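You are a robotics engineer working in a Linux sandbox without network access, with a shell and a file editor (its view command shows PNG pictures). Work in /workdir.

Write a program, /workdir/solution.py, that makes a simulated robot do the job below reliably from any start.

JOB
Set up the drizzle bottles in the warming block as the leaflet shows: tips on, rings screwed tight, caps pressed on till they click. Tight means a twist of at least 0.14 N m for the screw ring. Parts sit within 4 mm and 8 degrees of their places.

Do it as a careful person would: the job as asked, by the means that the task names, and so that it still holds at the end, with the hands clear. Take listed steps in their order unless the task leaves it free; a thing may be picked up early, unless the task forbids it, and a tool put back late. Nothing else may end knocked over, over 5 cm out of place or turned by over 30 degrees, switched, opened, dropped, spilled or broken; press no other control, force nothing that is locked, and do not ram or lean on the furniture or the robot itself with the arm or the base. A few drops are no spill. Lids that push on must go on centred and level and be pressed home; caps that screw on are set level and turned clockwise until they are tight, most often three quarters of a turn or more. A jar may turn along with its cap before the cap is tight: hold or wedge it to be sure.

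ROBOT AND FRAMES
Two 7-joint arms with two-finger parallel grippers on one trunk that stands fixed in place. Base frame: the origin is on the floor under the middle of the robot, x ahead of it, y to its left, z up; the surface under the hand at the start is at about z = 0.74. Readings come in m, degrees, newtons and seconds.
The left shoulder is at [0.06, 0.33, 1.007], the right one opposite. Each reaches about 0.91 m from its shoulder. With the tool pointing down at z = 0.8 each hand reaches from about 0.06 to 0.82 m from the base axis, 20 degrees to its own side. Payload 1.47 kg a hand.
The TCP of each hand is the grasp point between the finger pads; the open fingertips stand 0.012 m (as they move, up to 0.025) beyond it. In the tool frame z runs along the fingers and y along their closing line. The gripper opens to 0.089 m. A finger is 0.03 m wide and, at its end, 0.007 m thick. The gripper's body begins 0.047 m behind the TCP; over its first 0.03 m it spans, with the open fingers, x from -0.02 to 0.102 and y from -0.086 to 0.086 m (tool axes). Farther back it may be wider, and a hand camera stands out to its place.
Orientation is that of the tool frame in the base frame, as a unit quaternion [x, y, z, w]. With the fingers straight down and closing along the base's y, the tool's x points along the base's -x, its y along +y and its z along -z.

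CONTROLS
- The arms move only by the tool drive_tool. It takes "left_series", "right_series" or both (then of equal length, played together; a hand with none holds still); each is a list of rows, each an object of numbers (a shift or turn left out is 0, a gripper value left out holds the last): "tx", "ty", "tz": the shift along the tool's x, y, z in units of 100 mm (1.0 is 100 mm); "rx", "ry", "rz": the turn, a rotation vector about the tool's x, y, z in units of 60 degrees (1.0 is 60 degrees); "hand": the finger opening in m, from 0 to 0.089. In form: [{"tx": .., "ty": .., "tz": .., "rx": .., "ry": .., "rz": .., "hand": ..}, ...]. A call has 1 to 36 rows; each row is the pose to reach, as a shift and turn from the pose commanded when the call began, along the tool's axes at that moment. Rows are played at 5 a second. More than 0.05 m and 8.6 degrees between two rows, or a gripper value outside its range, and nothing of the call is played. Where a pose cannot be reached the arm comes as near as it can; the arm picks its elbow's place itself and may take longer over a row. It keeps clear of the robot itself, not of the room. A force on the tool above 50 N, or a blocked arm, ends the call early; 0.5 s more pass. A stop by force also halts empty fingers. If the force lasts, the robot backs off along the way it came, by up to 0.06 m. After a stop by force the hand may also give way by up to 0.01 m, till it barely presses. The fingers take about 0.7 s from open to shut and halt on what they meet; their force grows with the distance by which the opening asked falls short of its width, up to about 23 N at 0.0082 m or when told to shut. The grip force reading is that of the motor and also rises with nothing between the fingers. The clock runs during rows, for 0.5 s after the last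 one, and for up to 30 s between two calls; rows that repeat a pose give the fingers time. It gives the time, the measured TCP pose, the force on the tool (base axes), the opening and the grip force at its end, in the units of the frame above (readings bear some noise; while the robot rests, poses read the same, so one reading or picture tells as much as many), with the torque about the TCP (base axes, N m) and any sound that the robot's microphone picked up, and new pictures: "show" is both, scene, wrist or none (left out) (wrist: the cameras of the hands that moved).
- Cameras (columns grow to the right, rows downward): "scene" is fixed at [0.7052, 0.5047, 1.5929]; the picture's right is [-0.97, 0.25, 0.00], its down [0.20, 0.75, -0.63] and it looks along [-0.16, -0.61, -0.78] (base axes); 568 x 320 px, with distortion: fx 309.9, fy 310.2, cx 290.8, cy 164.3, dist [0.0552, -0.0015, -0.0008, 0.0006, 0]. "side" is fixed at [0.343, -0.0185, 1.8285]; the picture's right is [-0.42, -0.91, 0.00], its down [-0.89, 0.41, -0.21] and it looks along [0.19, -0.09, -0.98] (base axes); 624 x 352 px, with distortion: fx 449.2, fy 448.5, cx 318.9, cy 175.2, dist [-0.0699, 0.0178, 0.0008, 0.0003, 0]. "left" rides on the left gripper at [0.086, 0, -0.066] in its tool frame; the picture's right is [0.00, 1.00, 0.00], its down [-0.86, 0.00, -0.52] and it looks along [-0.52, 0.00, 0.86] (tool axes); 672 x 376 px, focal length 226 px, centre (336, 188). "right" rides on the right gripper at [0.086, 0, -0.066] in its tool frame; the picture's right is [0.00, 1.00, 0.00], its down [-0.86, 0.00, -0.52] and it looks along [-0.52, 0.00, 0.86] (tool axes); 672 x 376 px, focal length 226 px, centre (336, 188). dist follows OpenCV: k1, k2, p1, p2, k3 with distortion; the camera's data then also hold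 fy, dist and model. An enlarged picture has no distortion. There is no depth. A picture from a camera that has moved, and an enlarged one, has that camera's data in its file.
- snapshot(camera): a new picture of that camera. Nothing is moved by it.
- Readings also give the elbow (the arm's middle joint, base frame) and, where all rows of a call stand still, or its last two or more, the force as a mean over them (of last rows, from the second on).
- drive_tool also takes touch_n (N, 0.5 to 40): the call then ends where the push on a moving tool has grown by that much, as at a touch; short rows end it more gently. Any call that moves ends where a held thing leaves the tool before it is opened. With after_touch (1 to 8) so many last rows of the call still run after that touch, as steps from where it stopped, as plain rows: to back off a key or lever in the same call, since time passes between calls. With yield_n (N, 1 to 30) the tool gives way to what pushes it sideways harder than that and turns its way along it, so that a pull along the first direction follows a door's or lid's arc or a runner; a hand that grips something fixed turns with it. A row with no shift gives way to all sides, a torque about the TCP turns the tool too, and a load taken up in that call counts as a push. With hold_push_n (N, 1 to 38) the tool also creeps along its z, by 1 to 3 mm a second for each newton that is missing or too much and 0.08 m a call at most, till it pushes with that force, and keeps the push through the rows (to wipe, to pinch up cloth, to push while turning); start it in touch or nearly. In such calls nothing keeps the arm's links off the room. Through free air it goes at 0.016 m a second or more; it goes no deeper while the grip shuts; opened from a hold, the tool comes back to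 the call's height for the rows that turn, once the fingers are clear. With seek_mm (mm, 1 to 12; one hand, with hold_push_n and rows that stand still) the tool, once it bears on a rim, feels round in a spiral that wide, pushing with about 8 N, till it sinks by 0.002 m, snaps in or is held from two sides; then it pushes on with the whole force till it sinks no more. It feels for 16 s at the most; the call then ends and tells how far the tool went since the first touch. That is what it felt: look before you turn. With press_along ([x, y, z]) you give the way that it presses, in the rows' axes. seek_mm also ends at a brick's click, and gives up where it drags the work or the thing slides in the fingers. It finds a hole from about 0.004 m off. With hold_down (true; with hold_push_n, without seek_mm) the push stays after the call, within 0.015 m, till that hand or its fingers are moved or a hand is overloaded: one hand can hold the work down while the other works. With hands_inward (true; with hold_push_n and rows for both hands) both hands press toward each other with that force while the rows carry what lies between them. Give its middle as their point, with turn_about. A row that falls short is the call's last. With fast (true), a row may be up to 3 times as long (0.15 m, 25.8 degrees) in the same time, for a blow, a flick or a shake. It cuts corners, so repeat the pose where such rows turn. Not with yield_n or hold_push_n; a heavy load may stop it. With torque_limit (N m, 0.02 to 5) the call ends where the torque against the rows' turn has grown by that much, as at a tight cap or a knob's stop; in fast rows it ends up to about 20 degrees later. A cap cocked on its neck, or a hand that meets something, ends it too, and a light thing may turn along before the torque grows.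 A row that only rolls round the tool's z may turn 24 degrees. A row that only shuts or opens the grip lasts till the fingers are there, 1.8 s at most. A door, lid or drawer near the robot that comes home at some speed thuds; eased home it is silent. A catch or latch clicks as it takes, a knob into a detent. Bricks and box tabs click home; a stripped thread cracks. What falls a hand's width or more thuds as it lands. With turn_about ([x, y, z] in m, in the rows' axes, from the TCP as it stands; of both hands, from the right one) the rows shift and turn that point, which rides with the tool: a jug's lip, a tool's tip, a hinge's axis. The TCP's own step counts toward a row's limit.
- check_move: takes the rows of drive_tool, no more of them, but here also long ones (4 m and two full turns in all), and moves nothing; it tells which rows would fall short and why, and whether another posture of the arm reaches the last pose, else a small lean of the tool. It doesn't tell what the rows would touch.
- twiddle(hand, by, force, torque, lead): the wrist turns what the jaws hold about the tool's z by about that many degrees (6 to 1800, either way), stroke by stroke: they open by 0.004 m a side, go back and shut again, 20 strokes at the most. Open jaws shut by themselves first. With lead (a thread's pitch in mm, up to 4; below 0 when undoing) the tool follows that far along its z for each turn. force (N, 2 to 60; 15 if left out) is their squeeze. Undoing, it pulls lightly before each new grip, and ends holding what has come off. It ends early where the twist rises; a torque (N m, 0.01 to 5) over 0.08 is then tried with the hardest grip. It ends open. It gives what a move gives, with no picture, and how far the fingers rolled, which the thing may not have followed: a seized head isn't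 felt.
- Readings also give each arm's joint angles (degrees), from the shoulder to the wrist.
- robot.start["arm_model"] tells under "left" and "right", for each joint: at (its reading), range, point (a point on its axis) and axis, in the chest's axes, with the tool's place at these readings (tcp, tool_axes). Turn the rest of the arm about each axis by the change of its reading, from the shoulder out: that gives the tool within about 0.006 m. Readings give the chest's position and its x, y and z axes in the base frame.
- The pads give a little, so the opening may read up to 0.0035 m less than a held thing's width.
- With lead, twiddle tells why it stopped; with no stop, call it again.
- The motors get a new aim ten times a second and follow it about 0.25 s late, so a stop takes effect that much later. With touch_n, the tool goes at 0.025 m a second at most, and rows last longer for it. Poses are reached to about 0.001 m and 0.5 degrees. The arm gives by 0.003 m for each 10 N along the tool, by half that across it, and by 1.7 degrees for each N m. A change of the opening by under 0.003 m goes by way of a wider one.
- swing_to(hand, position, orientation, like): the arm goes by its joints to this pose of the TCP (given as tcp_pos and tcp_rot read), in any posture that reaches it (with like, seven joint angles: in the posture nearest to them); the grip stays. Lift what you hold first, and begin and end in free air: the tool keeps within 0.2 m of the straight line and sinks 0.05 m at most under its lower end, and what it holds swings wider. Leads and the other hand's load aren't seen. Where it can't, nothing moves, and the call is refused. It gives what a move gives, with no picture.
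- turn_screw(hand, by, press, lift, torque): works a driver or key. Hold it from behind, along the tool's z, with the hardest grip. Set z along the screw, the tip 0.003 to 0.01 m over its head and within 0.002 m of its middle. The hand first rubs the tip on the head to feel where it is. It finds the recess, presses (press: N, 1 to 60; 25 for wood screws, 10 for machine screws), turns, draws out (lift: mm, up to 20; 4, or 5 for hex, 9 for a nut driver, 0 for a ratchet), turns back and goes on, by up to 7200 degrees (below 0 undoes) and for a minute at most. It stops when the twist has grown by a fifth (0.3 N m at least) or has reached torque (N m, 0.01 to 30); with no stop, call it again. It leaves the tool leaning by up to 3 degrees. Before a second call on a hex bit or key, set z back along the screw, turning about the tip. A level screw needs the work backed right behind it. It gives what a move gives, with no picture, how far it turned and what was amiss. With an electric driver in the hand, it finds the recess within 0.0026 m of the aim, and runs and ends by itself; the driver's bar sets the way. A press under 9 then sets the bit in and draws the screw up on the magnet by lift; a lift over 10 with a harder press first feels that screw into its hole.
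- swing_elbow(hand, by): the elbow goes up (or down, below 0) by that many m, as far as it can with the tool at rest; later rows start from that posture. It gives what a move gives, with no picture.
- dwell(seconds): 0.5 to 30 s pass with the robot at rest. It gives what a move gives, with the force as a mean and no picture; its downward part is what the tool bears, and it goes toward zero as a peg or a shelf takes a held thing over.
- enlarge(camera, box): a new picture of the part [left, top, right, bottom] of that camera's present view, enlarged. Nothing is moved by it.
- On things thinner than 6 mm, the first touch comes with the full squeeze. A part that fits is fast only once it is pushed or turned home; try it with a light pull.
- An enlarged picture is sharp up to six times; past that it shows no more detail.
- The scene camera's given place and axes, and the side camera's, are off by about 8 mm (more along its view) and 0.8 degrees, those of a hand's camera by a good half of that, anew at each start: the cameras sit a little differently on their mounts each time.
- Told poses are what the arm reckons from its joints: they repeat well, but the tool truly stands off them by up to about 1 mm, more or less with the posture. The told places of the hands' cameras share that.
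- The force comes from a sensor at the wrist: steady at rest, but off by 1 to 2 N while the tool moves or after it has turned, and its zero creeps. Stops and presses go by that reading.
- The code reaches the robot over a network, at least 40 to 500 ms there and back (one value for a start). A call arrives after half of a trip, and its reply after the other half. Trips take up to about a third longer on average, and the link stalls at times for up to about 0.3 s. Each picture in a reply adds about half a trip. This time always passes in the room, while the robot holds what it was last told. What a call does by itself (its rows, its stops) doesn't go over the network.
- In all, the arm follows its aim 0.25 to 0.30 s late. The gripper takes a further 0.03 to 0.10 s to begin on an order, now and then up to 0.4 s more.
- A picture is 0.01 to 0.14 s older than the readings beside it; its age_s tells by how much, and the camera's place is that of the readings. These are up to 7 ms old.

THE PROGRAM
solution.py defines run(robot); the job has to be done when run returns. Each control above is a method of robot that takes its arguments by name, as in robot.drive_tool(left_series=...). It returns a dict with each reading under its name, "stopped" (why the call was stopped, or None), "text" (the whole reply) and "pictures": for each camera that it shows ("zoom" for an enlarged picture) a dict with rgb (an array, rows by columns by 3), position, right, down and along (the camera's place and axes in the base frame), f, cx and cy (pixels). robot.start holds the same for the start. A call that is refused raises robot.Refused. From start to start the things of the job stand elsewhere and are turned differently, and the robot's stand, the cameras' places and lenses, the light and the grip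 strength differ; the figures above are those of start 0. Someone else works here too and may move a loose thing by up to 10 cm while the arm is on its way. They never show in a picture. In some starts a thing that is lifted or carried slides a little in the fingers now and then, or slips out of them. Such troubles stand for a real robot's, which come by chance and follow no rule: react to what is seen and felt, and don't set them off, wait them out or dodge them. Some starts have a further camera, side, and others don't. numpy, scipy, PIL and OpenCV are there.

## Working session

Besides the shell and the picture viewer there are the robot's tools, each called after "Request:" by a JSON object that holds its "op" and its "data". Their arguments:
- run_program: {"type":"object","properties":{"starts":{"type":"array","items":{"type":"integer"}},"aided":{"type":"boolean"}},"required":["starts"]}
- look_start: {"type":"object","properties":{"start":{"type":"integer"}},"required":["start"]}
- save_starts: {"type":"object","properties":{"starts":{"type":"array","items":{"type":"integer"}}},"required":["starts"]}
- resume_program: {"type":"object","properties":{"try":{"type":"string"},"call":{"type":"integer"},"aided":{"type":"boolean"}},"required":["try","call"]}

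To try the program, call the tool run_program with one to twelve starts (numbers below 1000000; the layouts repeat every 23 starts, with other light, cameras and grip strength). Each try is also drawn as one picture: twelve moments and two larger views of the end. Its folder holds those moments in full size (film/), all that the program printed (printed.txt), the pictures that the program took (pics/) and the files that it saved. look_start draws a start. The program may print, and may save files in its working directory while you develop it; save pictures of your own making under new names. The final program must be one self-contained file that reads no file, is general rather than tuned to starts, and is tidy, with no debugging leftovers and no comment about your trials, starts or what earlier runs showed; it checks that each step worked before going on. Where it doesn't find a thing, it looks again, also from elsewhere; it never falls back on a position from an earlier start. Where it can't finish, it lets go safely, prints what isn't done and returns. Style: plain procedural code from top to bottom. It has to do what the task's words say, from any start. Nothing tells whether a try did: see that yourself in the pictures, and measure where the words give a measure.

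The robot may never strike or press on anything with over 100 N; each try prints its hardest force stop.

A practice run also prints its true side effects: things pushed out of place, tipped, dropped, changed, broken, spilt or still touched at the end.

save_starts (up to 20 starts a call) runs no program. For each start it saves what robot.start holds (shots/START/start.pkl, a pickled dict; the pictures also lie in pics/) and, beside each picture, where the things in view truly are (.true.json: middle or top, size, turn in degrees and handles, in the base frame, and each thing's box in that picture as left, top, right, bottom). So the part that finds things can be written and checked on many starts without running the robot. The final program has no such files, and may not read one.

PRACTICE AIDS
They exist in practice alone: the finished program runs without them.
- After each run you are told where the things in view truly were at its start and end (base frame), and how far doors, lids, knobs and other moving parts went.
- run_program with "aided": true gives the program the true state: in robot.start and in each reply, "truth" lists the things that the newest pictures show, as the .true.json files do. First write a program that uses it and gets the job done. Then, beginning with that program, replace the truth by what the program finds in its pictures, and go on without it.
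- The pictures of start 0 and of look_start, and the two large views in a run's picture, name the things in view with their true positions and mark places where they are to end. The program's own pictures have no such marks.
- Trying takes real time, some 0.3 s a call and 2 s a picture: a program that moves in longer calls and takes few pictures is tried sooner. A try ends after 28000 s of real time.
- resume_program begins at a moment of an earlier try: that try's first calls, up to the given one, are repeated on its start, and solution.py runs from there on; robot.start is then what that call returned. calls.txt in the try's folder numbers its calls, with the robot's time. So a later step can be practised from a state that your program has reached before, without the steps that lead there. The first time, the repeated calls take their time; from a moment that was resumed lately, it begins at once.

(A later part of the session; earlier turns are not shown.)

```bash
cd /workdir/dev; sed -n 118,208p src/p20_edges.py; echo '####'; sed -n 175,260p src/p25_find.py
```

```text
    closed = np.vstack([[0, height[0]], profile, [0, height[-1]]])
    normals = unit(np.diff(closed, axis=0)[:, ::-1] * [1, -1])
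    circles = np.vstack([profile, np.reshape(CREASES[kind], (-1, 2))])
    counts = np.ceil(2 * np.pi * circles[:, 0] / spacing).astype(int) + 2
    index = np.repeat(np.arange(len(circles)), counts)
    angle = np.concatenate([np.arange(n) * 2 * np.pi / n for n in counts])
    out = np.c_[np.cos(angle), np.sin(angle), np.zeros(len(angle))]
    points, tangents = out * circles[index, :1] + UP * circles[index, 1:], np.cross(UP, out)
    sight = np.c_[dot(eye - points, out), (eye - points)[:, 2]]
    corner = np.minimum(index, len(profile) - 1)
    keep = (index >= len(profile)) | (dot(sight, normals[corner]) * dot(sight, normals[corner + 1]) < 0)
    pieces = [(points[keep], tangents[keep])]
    side = normals[1:-1]
    with np.errstate(divide="ignore", invalid="ignore"):
        graze = np.arccos((radius[:-1] - side[:, 1] / side[:, 0] * (eye[2] - height[:-1])) / np.hypot(*eye[:2]))
    walls = np.tile(np.flatnonzero(np.isfinite(graze)), 2)
    angle = np.arctan2(eye[1], eye[0]) + graze[walls] * np.repeat([1, -1], len(walls) // 2)
    out = np.c_[np.cos(angle), np.sin(angle), np.zeros(len(angle))]
    pieces.append(segments(*(out * radius[k, None] + UP * height[k, None] for k in (walls, walls + 1)), spacing))
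    if kind == "bottle":
        pieces.append(body_outline(eye, 2 * spacing))
    return np.vstack([p for p, _ in pieces]), np.vstack([t for _, t in pieces])


def within_part(kind, points):
    radius, height = np.array(PROFILE[kind]).T
    solid = np.interp(points[..., 2], height + np.arange(len(height)) * 1e-6, radius, left=0, right=0)
    within = length(points[..., :2]) < solid - 0.0002
    if kind == "bottle":
        within |= (np.abs(points - UP * BODY_HEIGHT / 2) < [0.0203, 0.0203, BODY_HEIGHT / 2 - 0.001]).all(-1)
    return within


def outline_of(layers, above=-1.0):
    """The function that gives the visible edges of parts stacked on one axis; layers is {kind: height of its foot}."""
    def outline(eye, spacing):
        edges = [(part_edges(kind, eye - UP * z, spacing), z) for kind, z in layers.items()]
        points, tangents = np.vstack([p + UP * z for (p, _), z in edges]), np.vstack([t for (_, t), _ in edges])
        depths = np.geomspace(0.0004, 1.2 * max(HEIGHT[kind] for kind in layers), 22)
        probes = points[:, None] + unit(eye - points)[:, None] * depths[:, None]
        covered = np.any([within_part(kind, probes - UP * z).any(1) for kind, z in layers.items()], 0)
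        keep = ~covered & (points[:, 2] > above)
        return points[keep], tangents[keep]
    return outline


def visible_edges(view, outline, to_camera, boxes, sparse=1.0):
    """The outline's points that the view shows, their pixel places and the normals there."""
    eye = inverse(to_camera)[:3, 3]
    points, tangents = outline(eye, sparse * max(0.0012, 2.5 * length(eye) / view["f"]))
    uv = pixels(view, place(to_camera, points))
    run = unit(pixels(view, place(to_camera, points + 1e-4 * tangents)) - uv)
    keep = in_picture(view, uv) & ~hidden_in(view, place(camera_of(view) @ to_camera, points), boxes)
    return points[keep], uv[keep], (run[:, ::-1] * [1, -1])[keep], keep.mean()


def edge_peaks(view, uv, normal, reach):
    """Offsets and weights (0 to 1) of the edges found along each normal."""
    steps = np.arange(-reach - 1, reach + 2.0)
    strength = edge_strength(sample(view["tensor"], uv[:, None] + steps[:, None] * normal[:, None]), normal[:, None])
    low, mid, high = np.sqrt(strength[:, :-2]), np.sqrt(strength[:, 1:-1]), np.sqrt(strength[:, 2:])
    peak = (mid > low) & (mid >= high)
    offset = steps[1:-1] + np.where(peak, 0.5 * (high - low) / np.maximum(2 * mid - low - high, 1e-6), 0)
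    return offset, peak * mid ** 2 / (1 + mid ** 2)


def even_share(found, normal):
    """The share of an outline that lies on edges, counting the direction with the least support most."""
    angle = np.arctan2(normal[:, 1], normal[:, 0])
    weight = np.cos(angle - np.arange(6)[:, None] * np.pi / 6) ** 8
    return (2 * np.min((weight @ found + found.mean()) / (weight.sum(1) + 1)) + found.mean()) / 3


def fit_edges(views, outline, to_camera, spread, widths, boxes=()):
    """Finds the parameters with which to_camera(parameters, view) lays the outline on the views' edges.

    spread is how far each parameter may be off; widths (m at the model) narrow the search step by step.
    Returns the parameters and the share of the outline that lies on edges."""
    spread = np.asarray(spread, float)
    x, share = np.zeros(len(spread)), 0.0
    for width in widths:
        poses, terms = np.vstack([x, x + np.diag(spread) * 0.01]), []
        for view in views:
            moved = to_camera(poses, view)
            points, uv, normal, shown = visible_edges(view, outline, moved[0], list(boxes))
            if len(points) >= 8:
                sigma = max(0.8, width * view["f"] / length(moved[0, :3, 3]))
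                slopes = dot(pixels(view, place(moved[1:], points)) - uv, normal).T * 100
                terms.append((slopes, sigma, normal, shown) + edge_peaks(view, uv, normal, int(2.5 * sigma) + 1))
        step = np.zeros(len(spread))
        for _ in range(5):
####
    for view, angle in itertools.product(views, range(0, 360, 45)):
        out, (radius, facing) = turn(UP, angle)[:, 0], (0.0285, 0.45) if angle % 90 else (0.022, 0.3)
        if unit(camera_of(view)[:3, 3] - place(pose, [UP * BODY_HEIGHT / 2])[0]) @ pose[:3, :3] @ out > facing:
            body = wall_colours([view], pose, radius, (0.015, 0.03, 0.045, 0.06, 0.072), out, boxes)
            neck = wall_colours([view], pose, 0.0128, (0.098, 0.103, 0.108), out, boxes)
            if min(len(body), len(neck)) > 1:
                tints.append(np.median(body, 0) / np.median(neck, 0))
    return tints


def filling_of(bottle):
    """The name of a bottle's colour, or None if its sides haven't been seen."""
    if not bottle["tints"]:
        return None
    tints = np.array(bottle["tints"])
    light, pink = np.median(tints[:, 0]), np.percentile(pinkness(tints), 60)
    return "pink" if pink > 0.125 and light > 0.38 else "dark" if light < 0.48 else "white"


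def colour_suits(views, kind, pose, boxes):
    """Whether a supposed cap is red and a supposed ring white."""
    if kind not in ("ring", "cap"):
        return True
    sides, radius = turn(UP, np.arange(0, 360, 90))[..., 0], RADIUS[kind]
    rim = sides * radius * (0.87 if kind == "ring" else 0.7)
    colours = np.vstack([wall_colours(views, pose, radius, [HEIGHT[kind] / 2], out, boxes) for out in sides]
                        + [colours_at(views, place(pose, rim + UP * z), way * pose[:3, 2], boxes)
                           for z, way in ((0.0, -1), (HEIGHT[kind], 1))])
    if len(colours) < 2:
        return False
    if kind == "cap":
        red, green, blue = np.log(colours).T
        return np.percentile(red - green - 0.5 * np.abs(green - blue), 70) > 0.55
    light = np.percentile(colours, 75, axis=0)
    return light.min() > 80 and light.min() > 0.68 * light.max()


def measured(views, fit, boxes):
    """What a fit tells of a loose part, or None if it doesn't show one."""
    kind, pose = fit["kind"], squared_up(fit)
    if fit["share"] < LEAST_SHARE[kind] or collides(fit, [block_box()]) or not colour_suits(views, kind, pose, boxes):
        return None
    return dict(fit, pose=pose, tints=bottle_tints(views, fit["pose"], boxes) if kind == "bottle" else [])


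def collides(part, boxes):
    """Whether a part would have to overlap some boxes."""
    return clearance(part["pose"], part_balls(part["kind"]) * [1, 1, 1, 0.45], boxes) < 0


def boxes_of(parts):
    return [block_box()] + [box for part in parts for box in part_boxes(part)]


def doubt(part):
    """How much to distrust a find because closer looks found nothing of its kind there."""
    return 0.15 * sum(kind == part["kind"] and length(at - centre_of(part)) < 0.015 for kind, at in world["mirages"])


def find_parts(views, known):
    """The parts that the views show on the table or on the block, apart from the known ones."""
    far, found = world["board"][0, 3] + BOARD_SIZE[0] / 2 + 0.02, []
    table = [(far + 0.26) / 2, world["board"][1, 3]], [(far - 0.26) / 2, 0.6]
    for kind in ("bottle", "ring", "cap", "tip"):
        missing, boxes, fits = 3 - sum(part["kind"] == kind for part in known), boxes_of(known + found), []
        if not missing:
            continue
        spots = busy_spots(views, TABLE_Z + 0.022, *table, boxes, 45)
        if kind == "bottle":
            spots += busy_spots(views, TABLE_Z + 0.12, *table, boxes, 45)
        else:
            spots += busy_spots(views, TABLE_Z + 0.078, world["block"][:2, 3], BLOCK_SIZE[:2] / 2, boxes, 4 * len(known[:3]))
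        for spot in spots:
            best = views_on(views, spot, boxes)
            fits += [best_of(scan(best, kind, spot, 0.012, boxes))] if best else []
        for part in sorted(filter(None, fits), key=lambda part: doubt(part) - part["share"]):
            if missing and part["share"] > LEAST_SHARE[kind] and not collides(part, boxes_of(known + found)):
                if tilt_of(part["pose"]) > 8 and kind == "ring":
                    part = polish(views_on(views, centre_of(part), boxes), [part], boxes)
                part = measured(views, part, boxes)
                if part:
                    found.append(dict(part, well=None, tries=0))
                    missing -= 1
    return found
```

```bash
cd /workdir/dev; cat src/p30_motion.py src/p40_plan.py
```

```text
# ---------------------------------------------------------------------------------------------
# Keeping clear of things
# ---------------------------------------------------------------------------------------------
def fingertip(opening):
    """How far the fingertips stand beyond the TCP."""
    return np.interp(opening, [0.0, 0.02, 0.036, 0.05, 0.07, WIDE_OPEN], [0.025, 0.0253, 0.0246, 0.023, 0.0187, 0.012])


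def finger_balls(opening):
    """The fingers as balls (x, y, z, radius) in the tool frame; the first eight are their ends."""
    end, pad = fingertip(opening), opening / 2
    rows = [(0.002, 0.002, (-0.0135, -0.0045, 0.0045, 0.0135))]
    rows += [(back, 0.0038, (-0.012, -0.004, 0.004, 0.012)) for back in (0.0038, 0.011)]
    rows += [(back, 0.007, (-0.009, 0.0, 0.009)) for back in (0.018, 0.028, 0.038, 0.048)]
    return np.array([(x, side * (pad + radius), end - back, radius)
                     for back, radius, across in rows for x in across for side in (-1, 1)])


def body_balls(opening, margin=0.004):
    """The gripper behind its fingers as balls (x, y, z, radius) in the tool frame, with a margin."""
    end, pad = fingertip(opening), opening / 2
    balls = []
    for side in (-1, 1):
        balls += [(0, side * (pad + out), end - back, 0.012 + margin)
                  for out, back in ((0.018, 0.055), (0.030, 0.064), (0.042, 0.068))]
        balls += [(0, side * 0.026, z, 0.028 + margin) for z in (-0.074, -0.10, -0.13)]
        balls += [(x, side * y, -0.056, 0.01 + margin) for x in (-0.016, 0.016) for y in (0.012, 0.038)]
        balls += [(-0.044, side * 0.009, z, 0.015 + margin) for z in (-0.093, -0.11)]
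    balls += [(0.092, 0, -0.076, 0.023 + margin), (0.055, 0, -0.108, 0.012 + margin)]
    balls += [(0, 0, z, radius + margin) for z, radius in ((-0.16, 0.04), (-0.2, 0.046), (-0.245, 0.052))]
    return np.array(balls)


def part_balls(kind):
    """A part as balls in its own frame."""
    radius = RADIUS[kind]
    if kind == "bottle":
        return np.array([(0, 0, z, r) for z, r in ((0.022, radius), (0.06, radius), (0.106, 0.014))])
    return np.array([(0, 0, HEIGHT[kind] / 2, max(radius, HEIGHT[kind] / 2))])


def part_boxes(part):
    """A part as boxes (pose, half sizes)."""
    kind, radius = part["kind"], RADIUS[part["kind"]]
    layers = {"bottle": [(radius, 0.0, 0.088), (0.013, 0.088, 0.120)],
              "tip": [(0.0115, 0.0, 0.02), (0.007, 0.02, 0.04)]}.get(kind, [(radius * 0.93, 0.0, HEIGHT[kind])])
    return [(part["pose"] @ frame(at=[0, 0, (low + high) / 2]), [r, r, (high - low) / 2]) for r, low, high in layers]


def block_box():
    return world["block"] @ frame(at=[0, 0, -BLOCK_SIZE[2] / 2]), BLOCK_SIZE / 2


def floor_boxes():
    return [(frame(at=[0.8, 0, TABLE_Z - 0.1]), [1.0, 1.5, 0.1]), (world["board"], BOARD_SIZE / 2)]


def thing_boxes(without=()):
    """The block and the parts as boxes."""
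    return boxes_of([part for part in world["parts"] if not any(part is other for other in without)])


def obstacles(without=()):
    """All there is to keep clear of, with zones for the leaflet, the side wall and an unsurveyed table."""
    unknown = [] if world["surveyed"] else [(frame(at=[0.8, 0, TABLE_Z]), [1.0, 1.5, 0.14])]
    if "board" not in world:
        return unknown
    zones = [(world["board"] @ frame(turn([0, 1, 0], 18), [0.335, 0, 0.11]), [0.075, 0.45, 0.17]),
             (world["board"] @ frame(at=[0, -0.86, 0.3]), [1.0, 0.2, 0.6])]
    return floor_boxes() + zones + unknown + thing_boxes(without)


def rest_pose(hand):
    """Where a hand waits: the left one off to its side, the right one short of the wall."""
    heading, x, y = {"left": (55.0, 0.25, 0.60), "right": (0.0, 0.28, -0.38)}[hand]
    return frame(tool_axes(heading, 0.0), [x, y, TABLE_Z + 0.36])


def limb_box(a, b, radius):
    rot = turn(unit(np.cross(UP, b - a + [1e-6, 0, 0])), angle_between(UP, b - a))
    return frame(rot, (a + b) / 2), [radius, radius, length(b - a) / 2 + radius / 2]


@functools.cache
def robot_boxes(hand):
    """Both arms' feet, and the other arm where it waits while this hand works."""
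    other = next(other for other in HANDS if other != hand)
    tool, elbow, wrist = forward(other, postures(other, rest_pose(other)[None])[0][0])
    shoulders = [world["arms"][each]["point"][0] for each in (hand, other)]
    chain = [shoulders[1], elbow, wrist, backed_off(tool, 0.25)[:3, 3], tool[:3, 3]]
    return ([limb_box(shoulder - 0.27 * UP, shoulder, 0.06) for shoulder in shoulders]
            + [limb_box(a, b, 0.085) for a, b in zip(chain, chain[1:])])


def clearance(poses, balls, boxes):
    """For each pose, the least gap between its balls and the boxes."""
    points = place(poses, balls[:, :3])
    least = np.full(points.shape[:-2], np.inf)
    for pose, half in boxes:
        beyond = np.abs((points - pose[:3, 3]) @ pose[:3, :3]) - half
        gap = length(np.maximum(beyond, 0)) + np.minimum(beyond.max(-1), 0) - balls[:, 3]
        least = np.minimum(least, gap.min(-1))
    return least


def arm_clearance(hand, joints, boxes):
    _, elbow, wrist = forward(hand, joints)
    along = np.stack([elbow + share * (wrist - elbow) for share in (0.0, 0.33, 0.66, 1.0)], -2)
    return clearance(frame(at=along), np.array([[0, 0, 0, 0.068]]), boxes).min(-1)


# ---------------------------------------------------------------------------------------------
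# Moving
# ---------------------------------------------------------------------------------------------
def note(reply):
    world["reading"] = reply
    return reply


def tool_pose(hand):
    reading = world["reading"]
    return frame(Rotation.from_quat(reading[hand + "_tcp_rot"]).as_matrix(), reading[hand + "_tcp_pos"])


def opening_of(hand):
    return world["reading"][hand + "_opening"]


def joints_of(hand):
    return np.array(world["reading"][hand + "_joint angles"], float)


def drive(robot, hand, rows, **options):
    return note(robot.drive_tool(**{hand + "_series": rows}, **options))


def glide(robot, hand, target, step=0.015, **options):
    """Moves the tool straight to target."""
    change = inverse(tool_pose(hand)) @ target
    twist = Rotation.from_matrix(change[:3, :3]).as_rotvec(degrees=True)
    count = min(35, 1 + int(max(length(change[:3, 3]) / step, length(twist) / 5.0)))
    whole = np.r_[change[:3, 3] * 10, twist / 60]
    rows = [dict(zip(("tx", "ty", "tz", "rx", "ry", "rz"), (whole * (k + 1) / count).tolist())) for k in range(count)]
    return drive(robot, hand, rows, **options)


def move(robot, hand, target):
    """Moves the tool straight to target through what should be free air."""
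    stopped = glide(robot, hand, target)["stopped"]
    if stopped and length(target[:3, 3] - tool_pose(hand)[:3, 3]) > 0.003:
        raise RuntimeError(f"the {hand} arm stopped on its way: {stopped}")


def set_opening(robot, hand, opening):
    return drive(robot, hand, [{"hand": float(min(opening, WIDE_OPEN))}] * 2)


def swing(robot, hand, joints, pose):
    """Moves the tool to pose by the joints or, if the robot won't, in a straight line. Returns whether it got there."""
    try:
        reply = note(robot.swing_to(hand=hand, position=pose[:3, 3].tolist(), like=joints.tolist(),
                                    orientation=Rotation.from_matrix(pose[:3, :3]).as_quat().tolist()))
    except robot.Refused:
        reply = glide(robot, hand, pose)
    if reply["stopped"]:
        raise RuntimeError(f"the {hand} arm stopped on its way: {reply['stopped']}")
    return alike(pose, tool_pose(hand), 0.02)


def carried_balls(hand):
    """The gripper and what it holds."""
    balls = [finger_balls(opening_of(hand)), body_balls(opening_of(hand))]
    held = world["held"].get(hand)
    if held is not None:
        load = part_balls(held["kind"])
        balls.append(np.c_[place(held["grip"], load[:, :3]), load[:, 3]])
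    return np.vstack(balls)


def raised(hand, pose, near, height):
    """Joint angles for the tool at a height over pose, drawn toward the shoulder as far as the reach demands."""
    inward = unit((world["arms"][hand]["point"][0] - pose[:3, 3]) * [1, 1, 0])
    rise = max(0.0, TABLE_Z + height - pose[2, 3])
    pulls = np.array([0.0, 0.04, 0.08, 0.13, 0.2])
    joints, cost = postures(hand, shifted(pose, rise * UP + pulls[:, None] * inward), near)
    return [joints[np.argmin(cost + 5 * pulls)]] if np.isfinite(cost.min()) else []


def ways_between(hand, start, target, joints):
    """Lists of postures to pass through on the way to target, the shortest and lowest first."""
    yield []
    middle = list(postures(hand, frame(tool_axes(0.0, 0.0), [0.42, SIDE[hand] * 0.2, TABLE_Z + 0.36])[None])[0])
    for height in (0.25, 0.33, 0.42):
        first, last = raised(hand, tool_pose(hand), start, height), raised(hand, target, joints, height)
        yield from (first, last, first + last)
    yield first + middle + last


def way_faults(hand, stops):
    """How deep a way by the joints runs into things, and how much it lacks of a good distance from them."""
    path = np.vstack([a + np.linspace(0, 1, 30)[:, None] * (b - a) for a, b in zip(stops, stops[1:])])
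    poses, balls, things = forward(hand, path)[0], carried_balls(hand), obstacles()
    gaps = np.array([np.minimum(clearance(poses, balls, [box]), arm_clearance(hand, path, [box]))
                     for box in things + robot_boxes(hand)])
    gaps[len(things):] += 0.02
    wanted = np.min([np.minimum(gaps[:, [end]], 0.012) + 0.2 * length(poses[:, :3, 3] - poses[end, :3, 3])
                     for end in (0, -1)], 0)
    depth = np.max(np.minimum(gaps[:, [0, -1]].min(1), 0) - gaps.min(1))
    return max(0.0, depth - 0.002), max(0.0, np.max(np.minimum(wanted, 0.04) - gaps) - 0.003)


def clear_way(hand, target, near):
    """The postures along a way to target that is clear of the known things, or None."""
    (joints,), (cost,) = postures(hand, target[None], near)
    start, best, least = joints_of(hand), None, np.inf
    for vias in ways_between(hand, start, target, joints) if np.isfinite(cost) else []:
        depth, lack = way_faults(hand, [start] + vias + [joints])
        if depth == 0 and lack < least:
            best, least = [start] + vias + [joints], lack
        if least == 0:
            break
    return best


def travel(robot, hand, target, near=None):
    """Takes the tool through free air to target, by the joints."""
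    stops, legs = clear_way(hand, target, near) or [], []
    for a, b in zip(stops, stops[1:]):
        count = 1 + int(np.max(np.abs(b - a) / [45, 45, 45, 45, 90, 60, 200]))
        legs += [a + (b - a) * (k + 1) / count for k in range(count)]
    for k, leg in enumerate(legs):
        if not swing(robot, hand, leg, target if k == len(legs) - 1 else forward(hand, leg)[0]):
            break
    if not alike(target, tool_pose(hand), 0.02):
        world["failed"].append((hand, target))
        raise RuntimeError(f"the {hand} arm didn't get to a pose")


def rest(robot, hands=HANDS):
    """Takes these hands out of the way."""
    for hand in hands:
        if not alike(tool_pose(hand), rest_pose(hand), 0.02):
            travel(robot, hand, rest_pose(hand))


def make_room(robot, hand):
    rest(robot, [other for other in HANDS if other != hand])


# ---------------------------------------------------------------------------------------------
# Choosing a hand and a grip that suit both where a part lies and where it is to go
# ---------------------------------------------------------------------------------------------
APPROACH = 0.085
OPEN_FOR = {"bottle": 0.062, "tip": 0.037, "ring": 0.048, "cap": 0.026}
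# The stretch of each part's axis to grip, and how much of it makes a firm hold.
GRIP_ZONE = {"bottle": (0.046, 0.080, 0.020), "tip": (0.003, 0.015, 0.008),
             "ring": (0.002, 0.019, 0.010), "cap": (0.002, 0.016, 0.009)}
# What the fingers must leave free of a part and of its seat: (half width, from, to) along its axis.
KEEP_FREE = {"bottle": [(0.04, 0.03, 0.046)], "tip": [(0.0075, -0.016, 0.0015), (0.022, -0.035, -0.022)],
             "ring": [(0.022, -0.03, -0.006)], "cap": [(0.006, -0.025, -0.004), (0.018, -0.04, -0.025)]}
# How far above its seat a part leaves the seat in view, and how far above it it may first touch something.
HOVER = {"bottle": 0.08, "tip": 0.045, "ring": 0.075, "cap": 0.04}
ENTRY = {"bottle": WELL_DEPTH, "tip": 0.007, "ring": 0.016, "cap": 0.008}


@functools.cache
def grips_for(kind, seating):
    """For each lean of the tool against a part's axis, the tool's poses in the part's frame that hold it, with costs.

    For seating, the fingers must also leave room for what the part goes on."""
    low, high, firm = GRIP_ZONE[kind]
    end, grips = fingertip(WIDTH[kind]), []
    across, depth = (a.ravel() for a in np.meshgrid(np.arange(-16, 17) * 0.0015, np.arange(-0.004, 0.024, 0.001)))
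    axis = np.linspace(low, high, 16)[:, None] * UP
    free = np.array([[x, 0, z] for half, a, b in KEEP_FREE[kind]
                     for x in np.linspace(-half, half, 9) for z in np.linspace(a, b, 4)])
    free = free if seating else free[free[:, 2] > 0]
    for lean in [*range(-170, 101, 10), 107, *range(120, 181, 10)]:
        rot = tool_axes(0.0, lean)
        tools = frame(rot, UP * (low + high) / 2 - np.c_[across, 0 * across, end - depth] @ rot.T)
        on_axis, on_free = place(inverse(tools), axis), place(inverse(tools), free)
        within = np.minimum(0.0145 - np.abs(on_axis[..., 0]), np.minimum(end - on_axis[..., 2], on_axis[..., 2] + 0.008))
        hold = np.clip(within / 0.005, 0, 1).mean(1) * (high - low) / firm
        overlap = np.minimum(0.0155 - np.abs(on_free[..., 0]), end - on_free[..., 2]).max(1, initial=-1.0)
        good = ((hold > 0.55) & (overlap < -0.0022)
                & (clearance(tools, body_balls(WIDTH[kind]), part_boxes(dict(kind=kind, pose=frame()))) > 0))
        cost = 6 * (1 - np.minimum(hold, 1)) + 40 * np.abs(across) + abs(lean) / 40 + 1.5 * (kind == "ring" and lean != 0)
        if good.any():
            grips.append((tools[good], cost[good]))
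    return grips


def fingertip_gap(poses, kind, boxes):
    return clearance(poses, np.vstack([finger_balls(opening)[:8] for opening in (WIDTH[kind], OPEN_FOR[kind])]), boxes)


def crowding(poses, kind, without):
    """The cost of how near the open gripper comes to things when it goes in to poses (inf: too near)."""
    way = np.stack([backed_off(poses, back) for back in (0.0, 0.02, 0.05, APPROACH)])
    fingers = np.vstack([finger_balls(opening) for opening in (WIDTH[kind], OPEN_FOR[kind])])
    gap = np.minimum(clearance(way, fingers, thing_boxes(without)),
                     clearance(way, body_balls(OPEN_FOR[kind]), obstacles(without)) / 2).min(0)
    grounded = clearance(way, fingers, floor_boxes()).min(0) < 0.0012
    return np.where((gap < 0.0015) | grounded, np.inf, 5 * np.clip(1 - gap / 0.012, 0, 1) ** 2)


def reaching(hand, poses, cost, ends):
    """Adds to the cost of tool poses how awkward they and the poses ends(poses) are for the arm. Also gives joints.

    Poses like those that have failed before cost more."""
    joints = np.zeros((len(poses), 7))
    cost = cost + 3.0 * sum(alike(poses, failed, 0.1) for by, failed in world["failed"] if by == hand)
    for end in [None] + ends:
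        open_ = np.flatnonzero(np.isfinite(cost))
        if not len(open_):
            break
        if end is None:
            joints[open_], awkward = postures(hand, poses[open_])
            gap = arm_clearance(hand, joints[open_], obstacles() + robot_boxes(hand))
            cost[open_] += awkward + np.where(gap < 0.004, np.inf, 3 * np.clip(1 - gap / 0.03, 0, 1))
        else:
            there, awkward = postures(hand, end(poses[open_]), joints[open_])
            gap = np.minimum(arm_clearance(hand, there, robot_boxes(hand)),
                             clearance(end(poses[open_]), body_balls(WIDE_OPEN), robot_boxes(hand)))
            cost[open_] += 0.3 * awkward + np.where(gap < 0, np.inf, 2 * np.clip(1 - gap / 0.06, 0, 1))
    return joints, cost


def pick_options(part, lay_at=None):
    """The best way to take a part up, for each hand and lean. With lay_at it must be possible to lay it down so tilted."""
    kind, options = part["kind"], []
    spun = part["pose"] @ frame(turn(UP, np.arange(0, 360, 90 if kind == "bottle" else 15)))
    for tools, costs in grips_for(kind, lay_at is None):
        if lay_at is not None:
            laid = resting_poses(kind, lay_at, [[0.0, 0.0, TABLE_Z]], [0.0])[:, None] @ tools
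            costs = np.where(fingertip_gap(laid, kind, floor_boxes()[:1]).max(0) > 0.002, costs, np.inf)
        poses = spun[(spun @ tools[0])[:, 2, 2] < -0.33, None] @ tools
        if not len(poses):
            continue
        gap = fingertip_gap(poses, kind, floor_boxes())
        cost = np.where(gap > 0.0018, costs + np.clip((0.005 - gap) / 0.003, 0, 1), np.inf)
        best = cost.argmin(1)
        poses, cost = poses[np.arange(len(best)), best], cost.min(1)
        cost += crowding(poses, kind, [part]) + np.degrees(np.arccos(np.minimum(-poses[:, 2, 2], 1))) / 40
        for hand in HANDS:
            joints, total = reaching(hand, poses, cost, [lambda p: backed_off(p, APPROACH), lambda p: shifted(p, 0.05 * UP)])
            total -= 1.5 * alike(poses, tool_pose(hand), 0.22)
            k = total.argmin()
            if np.isfinite(total[k]):
                options.append(dict(part=part, hand=hand, pick=poses[k], pick_joints=joints[k], tool=tools[best[k]],
                                    cost=total[k]))
    return sorted(options, key=lambda option: option["cost"])


def place_option(hand, kind, tool, targets, rise, without):
    """The best of some poses for a part that is held with the tool at tool in its frame."""
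    poses = targets @ tool
    cost = np.where(poses[:, 2, 2] < 0.35, 0.0, np.inf)
    cost[np.isfinite(cost)] = crowding(poses[np.isfinite(cost)], kind, without)
    joints, cost = reaching(hand, poses, cost, [lambda p: shifted(p, rise * UP), lambda p: backed_off(p, rise)])
    k = cost.argmin()
    return dict(target=targets[k], put=poses[k], put_joints=joints[k], cost=cost[k])


def best_plan(picks, places):
    """The cheapest pair of a way to pick and one of places(pick), or None."""
    best = None
    for pick in picks:
        if best is not None and pick["cost"] > best["cost"]:
            break
        for put in places(pick):
            if pick["cost"] + put["cost"] < (np.inf if best is None else best["cost"]):
                best = {**pick, **put, "cost": pick["cost"] + put["cost"]}
    return best


def stack_in(well):
    """The parts at a well, from the bottle up."""
    return [part for kind in SEAT for part in world["parts"] if part["well"] == well and part["kind"] == kind]


def well_floor(well):
    return world["block"] @ frame(at=[0, (well - 1) * WELL_PITCH, -WELL_DEPTH])


def seat_pose(kind, well):
    """Where a part is to be let go in a well or on the bottle there."""
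    if kind == "bottle":
        return well_floor(well)
    foot = place(stack_in(well)[0]["pose"], [UP * (THREAD_START if kind == "ring" else SEAT[kind])])[0]
    return frame(world["block"][:3, :3], foot)


def seat_option(hand, part, tool, well, rise=None):
    kind = part["kind"]
    targets = seat_pose(kind, well) @ frame(turn(UP, np.arange(0, 360, 90 if kind == "bottle" else 15)))
    return dict(place_option(hand, kind, tool, targets, rise or HOVER[kind], [part] + stack_in(well)), well=well)


def resting_poses(kind, tilt, spots, yaws):
    """Poses of a part so tilted with its middle over spots and its lowest point just over them, either side up."""
    rots = np.array([turn(UP, yaw) @ turn([0, 1, 0], tilt) @ turn(UP, spin) for yaw in yaws for spin in (0, 180)])
    poses = frame(rots, -rots[:, :, 2] * HEIGHT[kind] / 2)
    poses = shifted(poses, (0.001 - lowest(kind, poses))[:, None] * UP)
    return shifted(poses, np.array(spots)[:, None]).reshape(-1, 4, 4)


def free_spots(part):
    """Some flat, roomy places on the board or the table within easy reach."""
    board, room = (world["board"], BOARD_SIZE / 2), HEIGHT[part["kind"]] / 2 + 0.02
    spots = np.array(list(itertools.product(np.arange(0.38, 0.72, 0.02), np.arange(-0.36, 0.37, 0.02), [TABLE_Z])))
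    on_board = inside(board, spots, -room)
    spots = (spots + on_board[:, None] * BOARD_SIZE[2] * UP)[on_board | ~inside(board, spots, room)]
    gap = clearance(frame(at=spots + 0.01 * UP), np.zeros((1, 4)), thing_boxes([part])) - room
    cost = length(spots[:, :2] - [0.52, 0.0]) - 4 * np.minimum(gap, 0.08)
    cost[(gap < 0) | inside(block_box(), spots, 0.08)] = np.inf
    chosen = []
    for _ in range(5):
        chosen.append(spots[cost.argmin()])
        cost[length(spots - chosen[-1]) < 0.08] += 1.0
    return chosen


def lay_option(hand, part, tool, tilt):
    targets = resting_poses(part["kind"], tilt, free_spots(part), np.arange(0, 360 if tilt else 180, 30))
    return dict(place_option(hand, part["kind"], tool, targets, 0.04, [part]), well=None)


def plan_seating(part, wells):
    """A plan that takes a part straight to one of these wells, or None."""
    return best_plan(pick_options(part), lambda pick: [seat_option(pick["hand"], part, pick["tool"], well) for well in wells])


def plan_relay(part):
    """A plan that lays a part down again where and how it is easier to take, or None."""
    kind, tilt = part["kind"], tilt_of(part["pose"])
    for lay_at in (105, 125) if tilt > 135 else (0, min(REST_TILTS[kind], key=lambda rest: abs(rest - tilt))):
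        plan = best_plan(pick_options(part, lay_at)[:12],
                         lambda pick: [lay_option(pick["hand"], part, pick["tool"], lay_at)])
        if plan is not None:
            return plan
    return None


def gets_boxed_in(part):
    """Whether a part stands so near the block that it would be hard to take with the bottles set up."""
    if not inside(block_box(), [centre_of(part)], 0.06)[0]:
        return False
    parts = world["parts"]
    world["parts"] = [dict(kind=kind, pose=shifted(well_floor(well), SEAT[kind] * UP)) for kind in SEAT for well in WELLS]
    options = pick_options(part)
    world["parts"] = parts
    return not options or options[0]["cost"] > 6
```

```bash
cd /workdir/dev; cat src/p45_look.py
```

```text
# ---------------------------------------------------------------------------------------------
# Looking
# ---------------------------------------------------------------------------------------------
def look(robot, hand, point, radius):
    """A view of what lies within radius of a point, enlarged."""
    tool, focal, size = tool_pose(hand), *world["lens"][hand]
    seen = place(inverse(tool @ CAMERA_ON_TOOL @ world["mount"][hand]), [point])[0]
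    half = size / 2 * np.clip(focal * radius / seen[2] / (size[1] / 2), 1 / 6, 1)
    middle = np.clip(size / 2 + focal * seen[:2] / seen[2], half, size - half)
    reply = robot.enlarge(camera=hand, box=[round(edge) for edge in np.r_[middle - half, middle + half]])
    return make_view(reply["pictures"]["zoom"], hand, tool, opening_of(hand))


def held_boxes(hand, tool):
    part = world["held"].get(hand)
    return [] if part is None else part_boxes(dict(part, pose=tool @ part["grip"]))


def within_reach(hand, pose, pivot):
    """The pose, tilted about pivot toward the shoulder as far as it takes to reach it with ease, or None."""
    tilts = np.arange(0.0, 50.0, 5.0)
    across = unit(np.cross(pivot - world["arms"][hand]["point"][0], UP))
    poses = frame(turn(across, tilts), pivot) @ shifted(pose, -pivot)
    cost = postures(hand, poses)[1] + tilts / 5
    cost[clearance(poses, carried_balls(hand), obstacles() + robot_boxes(hand)) < 0.01] = np.inf
    return poses[cost.argmin()] if np.isfinite(cost.min()) else None


def look_from(robot, hand, point, heading, lean, distance, radius):
    """Takes the camera to that distance from a point and looks at it. Returns the view in a list, if there is one."""
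    rot = tool_axes(heading, lean)
    sight = CAMERA_ON_TOOL[:3, :3] @ unit([0.0, -0.28, 1.0])
    pose = within_reach(hand, frame(rot, point - rot @ (distance * sight + CAMERA_ON_TOOL[:3, 3])), point)
    if pose is None:
        return []
    travel(robot, hand, pose)
    return [look(robot, hand, point, radius)]


def look_twice(robot, hand, point, radius, boxes, probes=None):
    """Two views of a point from the best places beside the tool's present one; boxes are what may hide it.

    With probes, the hand goes farther to get those points in view."""
    start, balls, things = tool_pose(hand), carried_balls(hand), obstacles()
    shifts = np.array([[0, 0, 0], [0, 35, 0], [0, -35, 0], [0, 20, -15], [0, -20, -15], [35, 0, -5], [-35, 0, -5]]) / 1000
    if probes is None:
        probes = point + 0.25 * radius * np.vstack([np.eye(3), -np.eye(3), [0, 0, 0]])
    else:
        shifts = np.vstack([shifts, 2.5 * shifts[1:], [[0, 0, -0.08], [0.06, 0, -0.06], [-0.06, 0, -0.06]]])
    poses, (focal, size) = start @ frame(at=shifts), world["lens"][hand]
    eyes, seen = (poses @ CAMERA_ON_TOOL)[:, :3, 3], place(inverse(poses @ CAMERA_ON_TOOL), probes)
    missed = (np.abs(seen[..., :2]) * focal > seen[..., 2:] * size / 2).any(-1)
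    missed |= [hidden(probes, eye, finger_boxes(pose, opening_of(hand)) + held_boxes(hand, pose) + boxes)
               for pose, eye in zip(poses, eyes)]
    cost = 4 * missed.mean(1) + np.where((postures(hand, poses, joints_of(hand))[1] > 12) & shifts.any(1), np.inf, 0)
    pairs = cost + cost[:, None] - np.minimum(angle_between(eyes - point, (eyes - point)[:, None]), 22) / 15
    least = min(0.008, clearance(start, balls, things) - 0.0005)
    for pair in zip(*np.unravel_index(np.argsort(pairs, None), pairs.shape)):
        stops = shifts[[0, *pair, 0]]
        if clearance(start @ frame(at=np.linspace(stops[:-1], stops[1:], 8)), balls, things).min() >= least:
            break
    views = []
    for k in pair:
        move(robot, hand, poses[k])
        views.append(dict(look(robot, hand, point, radius), blinds=held_boxes(hand, tool_pose(hand))))
    return views


def forget(part):
    world["parts"] = [other for other in world["parts"] if other is not part]


def set_block(block):
    """Notes the block's pose; what stands in it goes along."""
    for part in world["parts"]:
        if part["well"] is not None:
            part["pose"] = block @ inverse(world["block"]) @ part["pose"]
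    world["block"] = block
    world.setdefault("board", block @ frame(at=[BOARD_AHEAD, 0, -BLOCK_SIZE[2] - BOARD_SIZE[2] / 2]))


def block_is_there(view):
    return fit_block([view], world["block"], [0.005, 0.005, 0.001, 1.0], thing_boxes()[1:]) is not None


def find_block(robot, hand):
    """Finds the block and, by it, how the hand's camera sits on its mount. Returns the views taken."""
    for x, y in ((0.6, 0.05), (0.68, 0.15), (0.52, -0.08)):
        views = look_from(robot, hand, np.array([x, SIDE[hand] * y, TABLE_Z]), 0.0, 17.0, 0.44, 0.23)
        if world["block"] is not None and (not views or block_is_there(views[0])):
            block = world["block"]
        else:
            block = spot_block(views[0]) if views else None
        if block is None:
            continue
        if hand not in world["calibrated"]:
            world["block"] = block
            toward = angle_about(UP, np.eye(3)[0], block[:3, 3] - world["arms"][hand]["point"][0])
            for heading, lean in ((115, 0), (0, 0), (0, 45), (-115, 0)):
                views += look_from(robot, hand, block[:3, 3] + [0, 0.03 * SIDE[hand], 0], toward + heading, lean, 0.26, 0.135)
            block = calibrate(hand, views, block)
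        if block is not None:
            world["calibrated"].add(hand)
            set_block(block)
            return views
    raise RuntimeError("the warming block wasn't found")


def survey(robot):
    """Looks the table over from above with both hand cameras and lists the loose parts anew."""
    world.update(surveyed=False, parts=[part for part in world["parts"] if part["well"] is not None])
    views, (ahead, aside) = [], world["dice"].uniform(-0.05, 0.05, 2) * (world["labels"] is not None)
    for hand in HANDS:
        make_room(robot, hand)
        set_opening(robot, hand, WIDE_OPEN)
        views += find_block(robot, hand)
        far, middle = world["block"][0, 3] + 0.09, world["board"][1, 3]
        for x, y in ((far, 0.06), (far, 0.36), (0.43, 0.36), (0.43, 0.06)):
            point = np.array([x + ahead, middle + SIDE[hand] * (y + aside), TABLE_Z])
            views += look_from(robot, hand, point, 0.0, 17.0, 0.44, 0.23)
    world["parts"] += find_parts(views, world["parts"])
    world["labels"] = world["labels"] or read_labels(views, thing_boxes()[1:])
    world["surveyed"] = world["labels"] is not None


def look_closely(robot, hand, part):
    """Measures a loose part anew from where the hand is poised to take it."""
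    kind, boxes = part["kind"], thing_boxes([part])
    views = look_twice(robot, hand, centre_of(part), HEIGHT[kind] / 2 + 0.03, boxes)
    fits = sorted(scan(views, kind, place(part["pose"], [anchor_of(kind)])[0], 0.02, boxes), key=lambda fit: -fit["share"])
    fit = measured(views, polish(views, fits[:2], boxes), boxes) if fits else None
    if fit is None or (length(centre_of(fit) - centre_of(part)) > 0.035 and fit["share"] < 0.42):
        world["mirages"].append((kind, centre_of(part)))
        world["surveyed"] = False
        raise RuntimeError(f"a {kind} isn't where it was seen")
    same = length(centre_of(fit) - centre_of(part)) < 0.01 and angle_between(fit["pose"][:3, 2], part["pose"][:3, 2]) < 30
    part.update(pose=fit["pose"], tints=fit["tints"] + (part["tints"] if same else []))


def fit_near(views, layers, pose, pivot, spread, boxes):
    """The best of several fits of stacked parts that start from around a pose."""
    starts = np.vstack([np.zeros(3), np.diag(spread[:3]), -np.diag(spread[:3])])
    return best_of([fit_stack(views, layers, shifted(pose, start), pivot, spread,
                              [0.001, 0.0007, 0.0005, 0.0003, 0.0002], boxes) for start in starts])


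def other_boxes(well):
    return thing_boxes(stack_in(well))


def tip_shows(views, tip):
    """Whether the cone and nozzle of a tip stand on their bottle."""
    _, share = fit_edges(views, outline_of({"tip": 0.0}, above=0.015),
                         lambda x, view: inverse(camera_of(view)) @ shifted(tip["pose"], x),
                         [0.002, 0.002, 0.002], [0.0015, 0.001, 0.0005, 0.0003, 0.0002], other_boxes(tip["well"]))
    return share > 0.2


def find_well(robot, hand, well):
    """Measures the block from where the hand hovers over a well. Returns whether it is there."""
    mouth, edges = well_floor(well)[:3, 3] + WELL_DEPTH * UP, place(world["block"], block_outline(None, None)[0][::6])
    views = look_twice(robot, hand, mouth, 0.09, thing_boxes()[1:], edges[length(edges - mouth) < 0.13])
    block = fit_block(views, world["block"], [0.004, 0.004, 0.001, 1.0], thing_boxes()[1:])
    if block is not None:
        set_block(block)
    return block is not None


def find_stack(robot, hand, well):
    """Measures what stands in a well from where the hand hovers over it. Returns whether all of it is there."""
    stack = stack_in(well)
    top = max(HEIGHT["bottle"], SEAT[stack[-1]["kind"]] + HEIGHT[stack[-1]["kind"]] / 2)
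    views = look_twice(robot, hand, place(stack[0]["pose"], [top * UP])[0], 0.04, other_boxes(well))
    fit = fit_near(views, {part["kind"]: SEAT[part["kind"]] for part in stack}, stack[0]["pose"], top,
                   [0.002, 0.002, 0.001, 1, 1, 3], other_boxes(well))
    if fit["share"] < 0.2:
        return False
    for part in stack:
        part["pose"] = shifted(fit["pose"], SEAT[part["kind"]] * fit["pose"][:3, 2])
    return len(stack) == 1 or tip_shows(views, stack[1])


def find_grip(robot, hand):
    """Measures how the held part sits in the fingers."""
    part, tool = world["held"][hand], tool_pose(hand)
    kind, part["pose"] = part["kind"], tool @ part["grip"]
    view = look(robot, hand, centre_of(part), HEIGHT[kind] / 2 + 0.02)
    fit = fit_near([view], {kind: 0.0}, part["pose"], sum(GRIP_ZONE[kind][:2]) / 2, [0.0012, 0.0012, 0.003, 2, 2, 1], [])
    if fit["share"] > 0.2:
        part["grip"] = inverse(tool) @ fit["pose"]


def inspect(robot, hand, part):
    """Measures a seated part from where the hand is. Returns how far it stands over its noted place, or None if it's gone.

    A tip that is gone from under a ring is struck off."""
    kind, boxes, anchor = part["kind"], other_boxes(part["well"]), anchor_of(part["kind"])
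    views = look_twice(robot, hand, place(part["pose"], [anchor])[0], 0.04, boxes)
    fit = fit_near(views, {kind: 0.0}, part["pose"], anchor[2], [0.002, 0.002, 0.004, 3, 3, 3], boxes)
    if fit["share"] < 0.2 or (kind == "tip" and not tip_shows(views, dict(part, pose=fit["pose"]))):
        return None
    offset = place(fit["pose"], [anchor])[0] - place(part["pose"], [anchor])[0]
    part["pose"] = shifted(part["pose"], offset * [1, 1, 0])
    for tip in (other for other in stack_in(part["well"]) if kind == "ring" and other["kind"] == "tip"):
        tip["pose"][:2, 3] = part["pose"][:2, 3]
        if not tip_shows(views, tip):
            forget(tip)
            part["fast"] = world["surveyed"] = False
    return offset[2]
```

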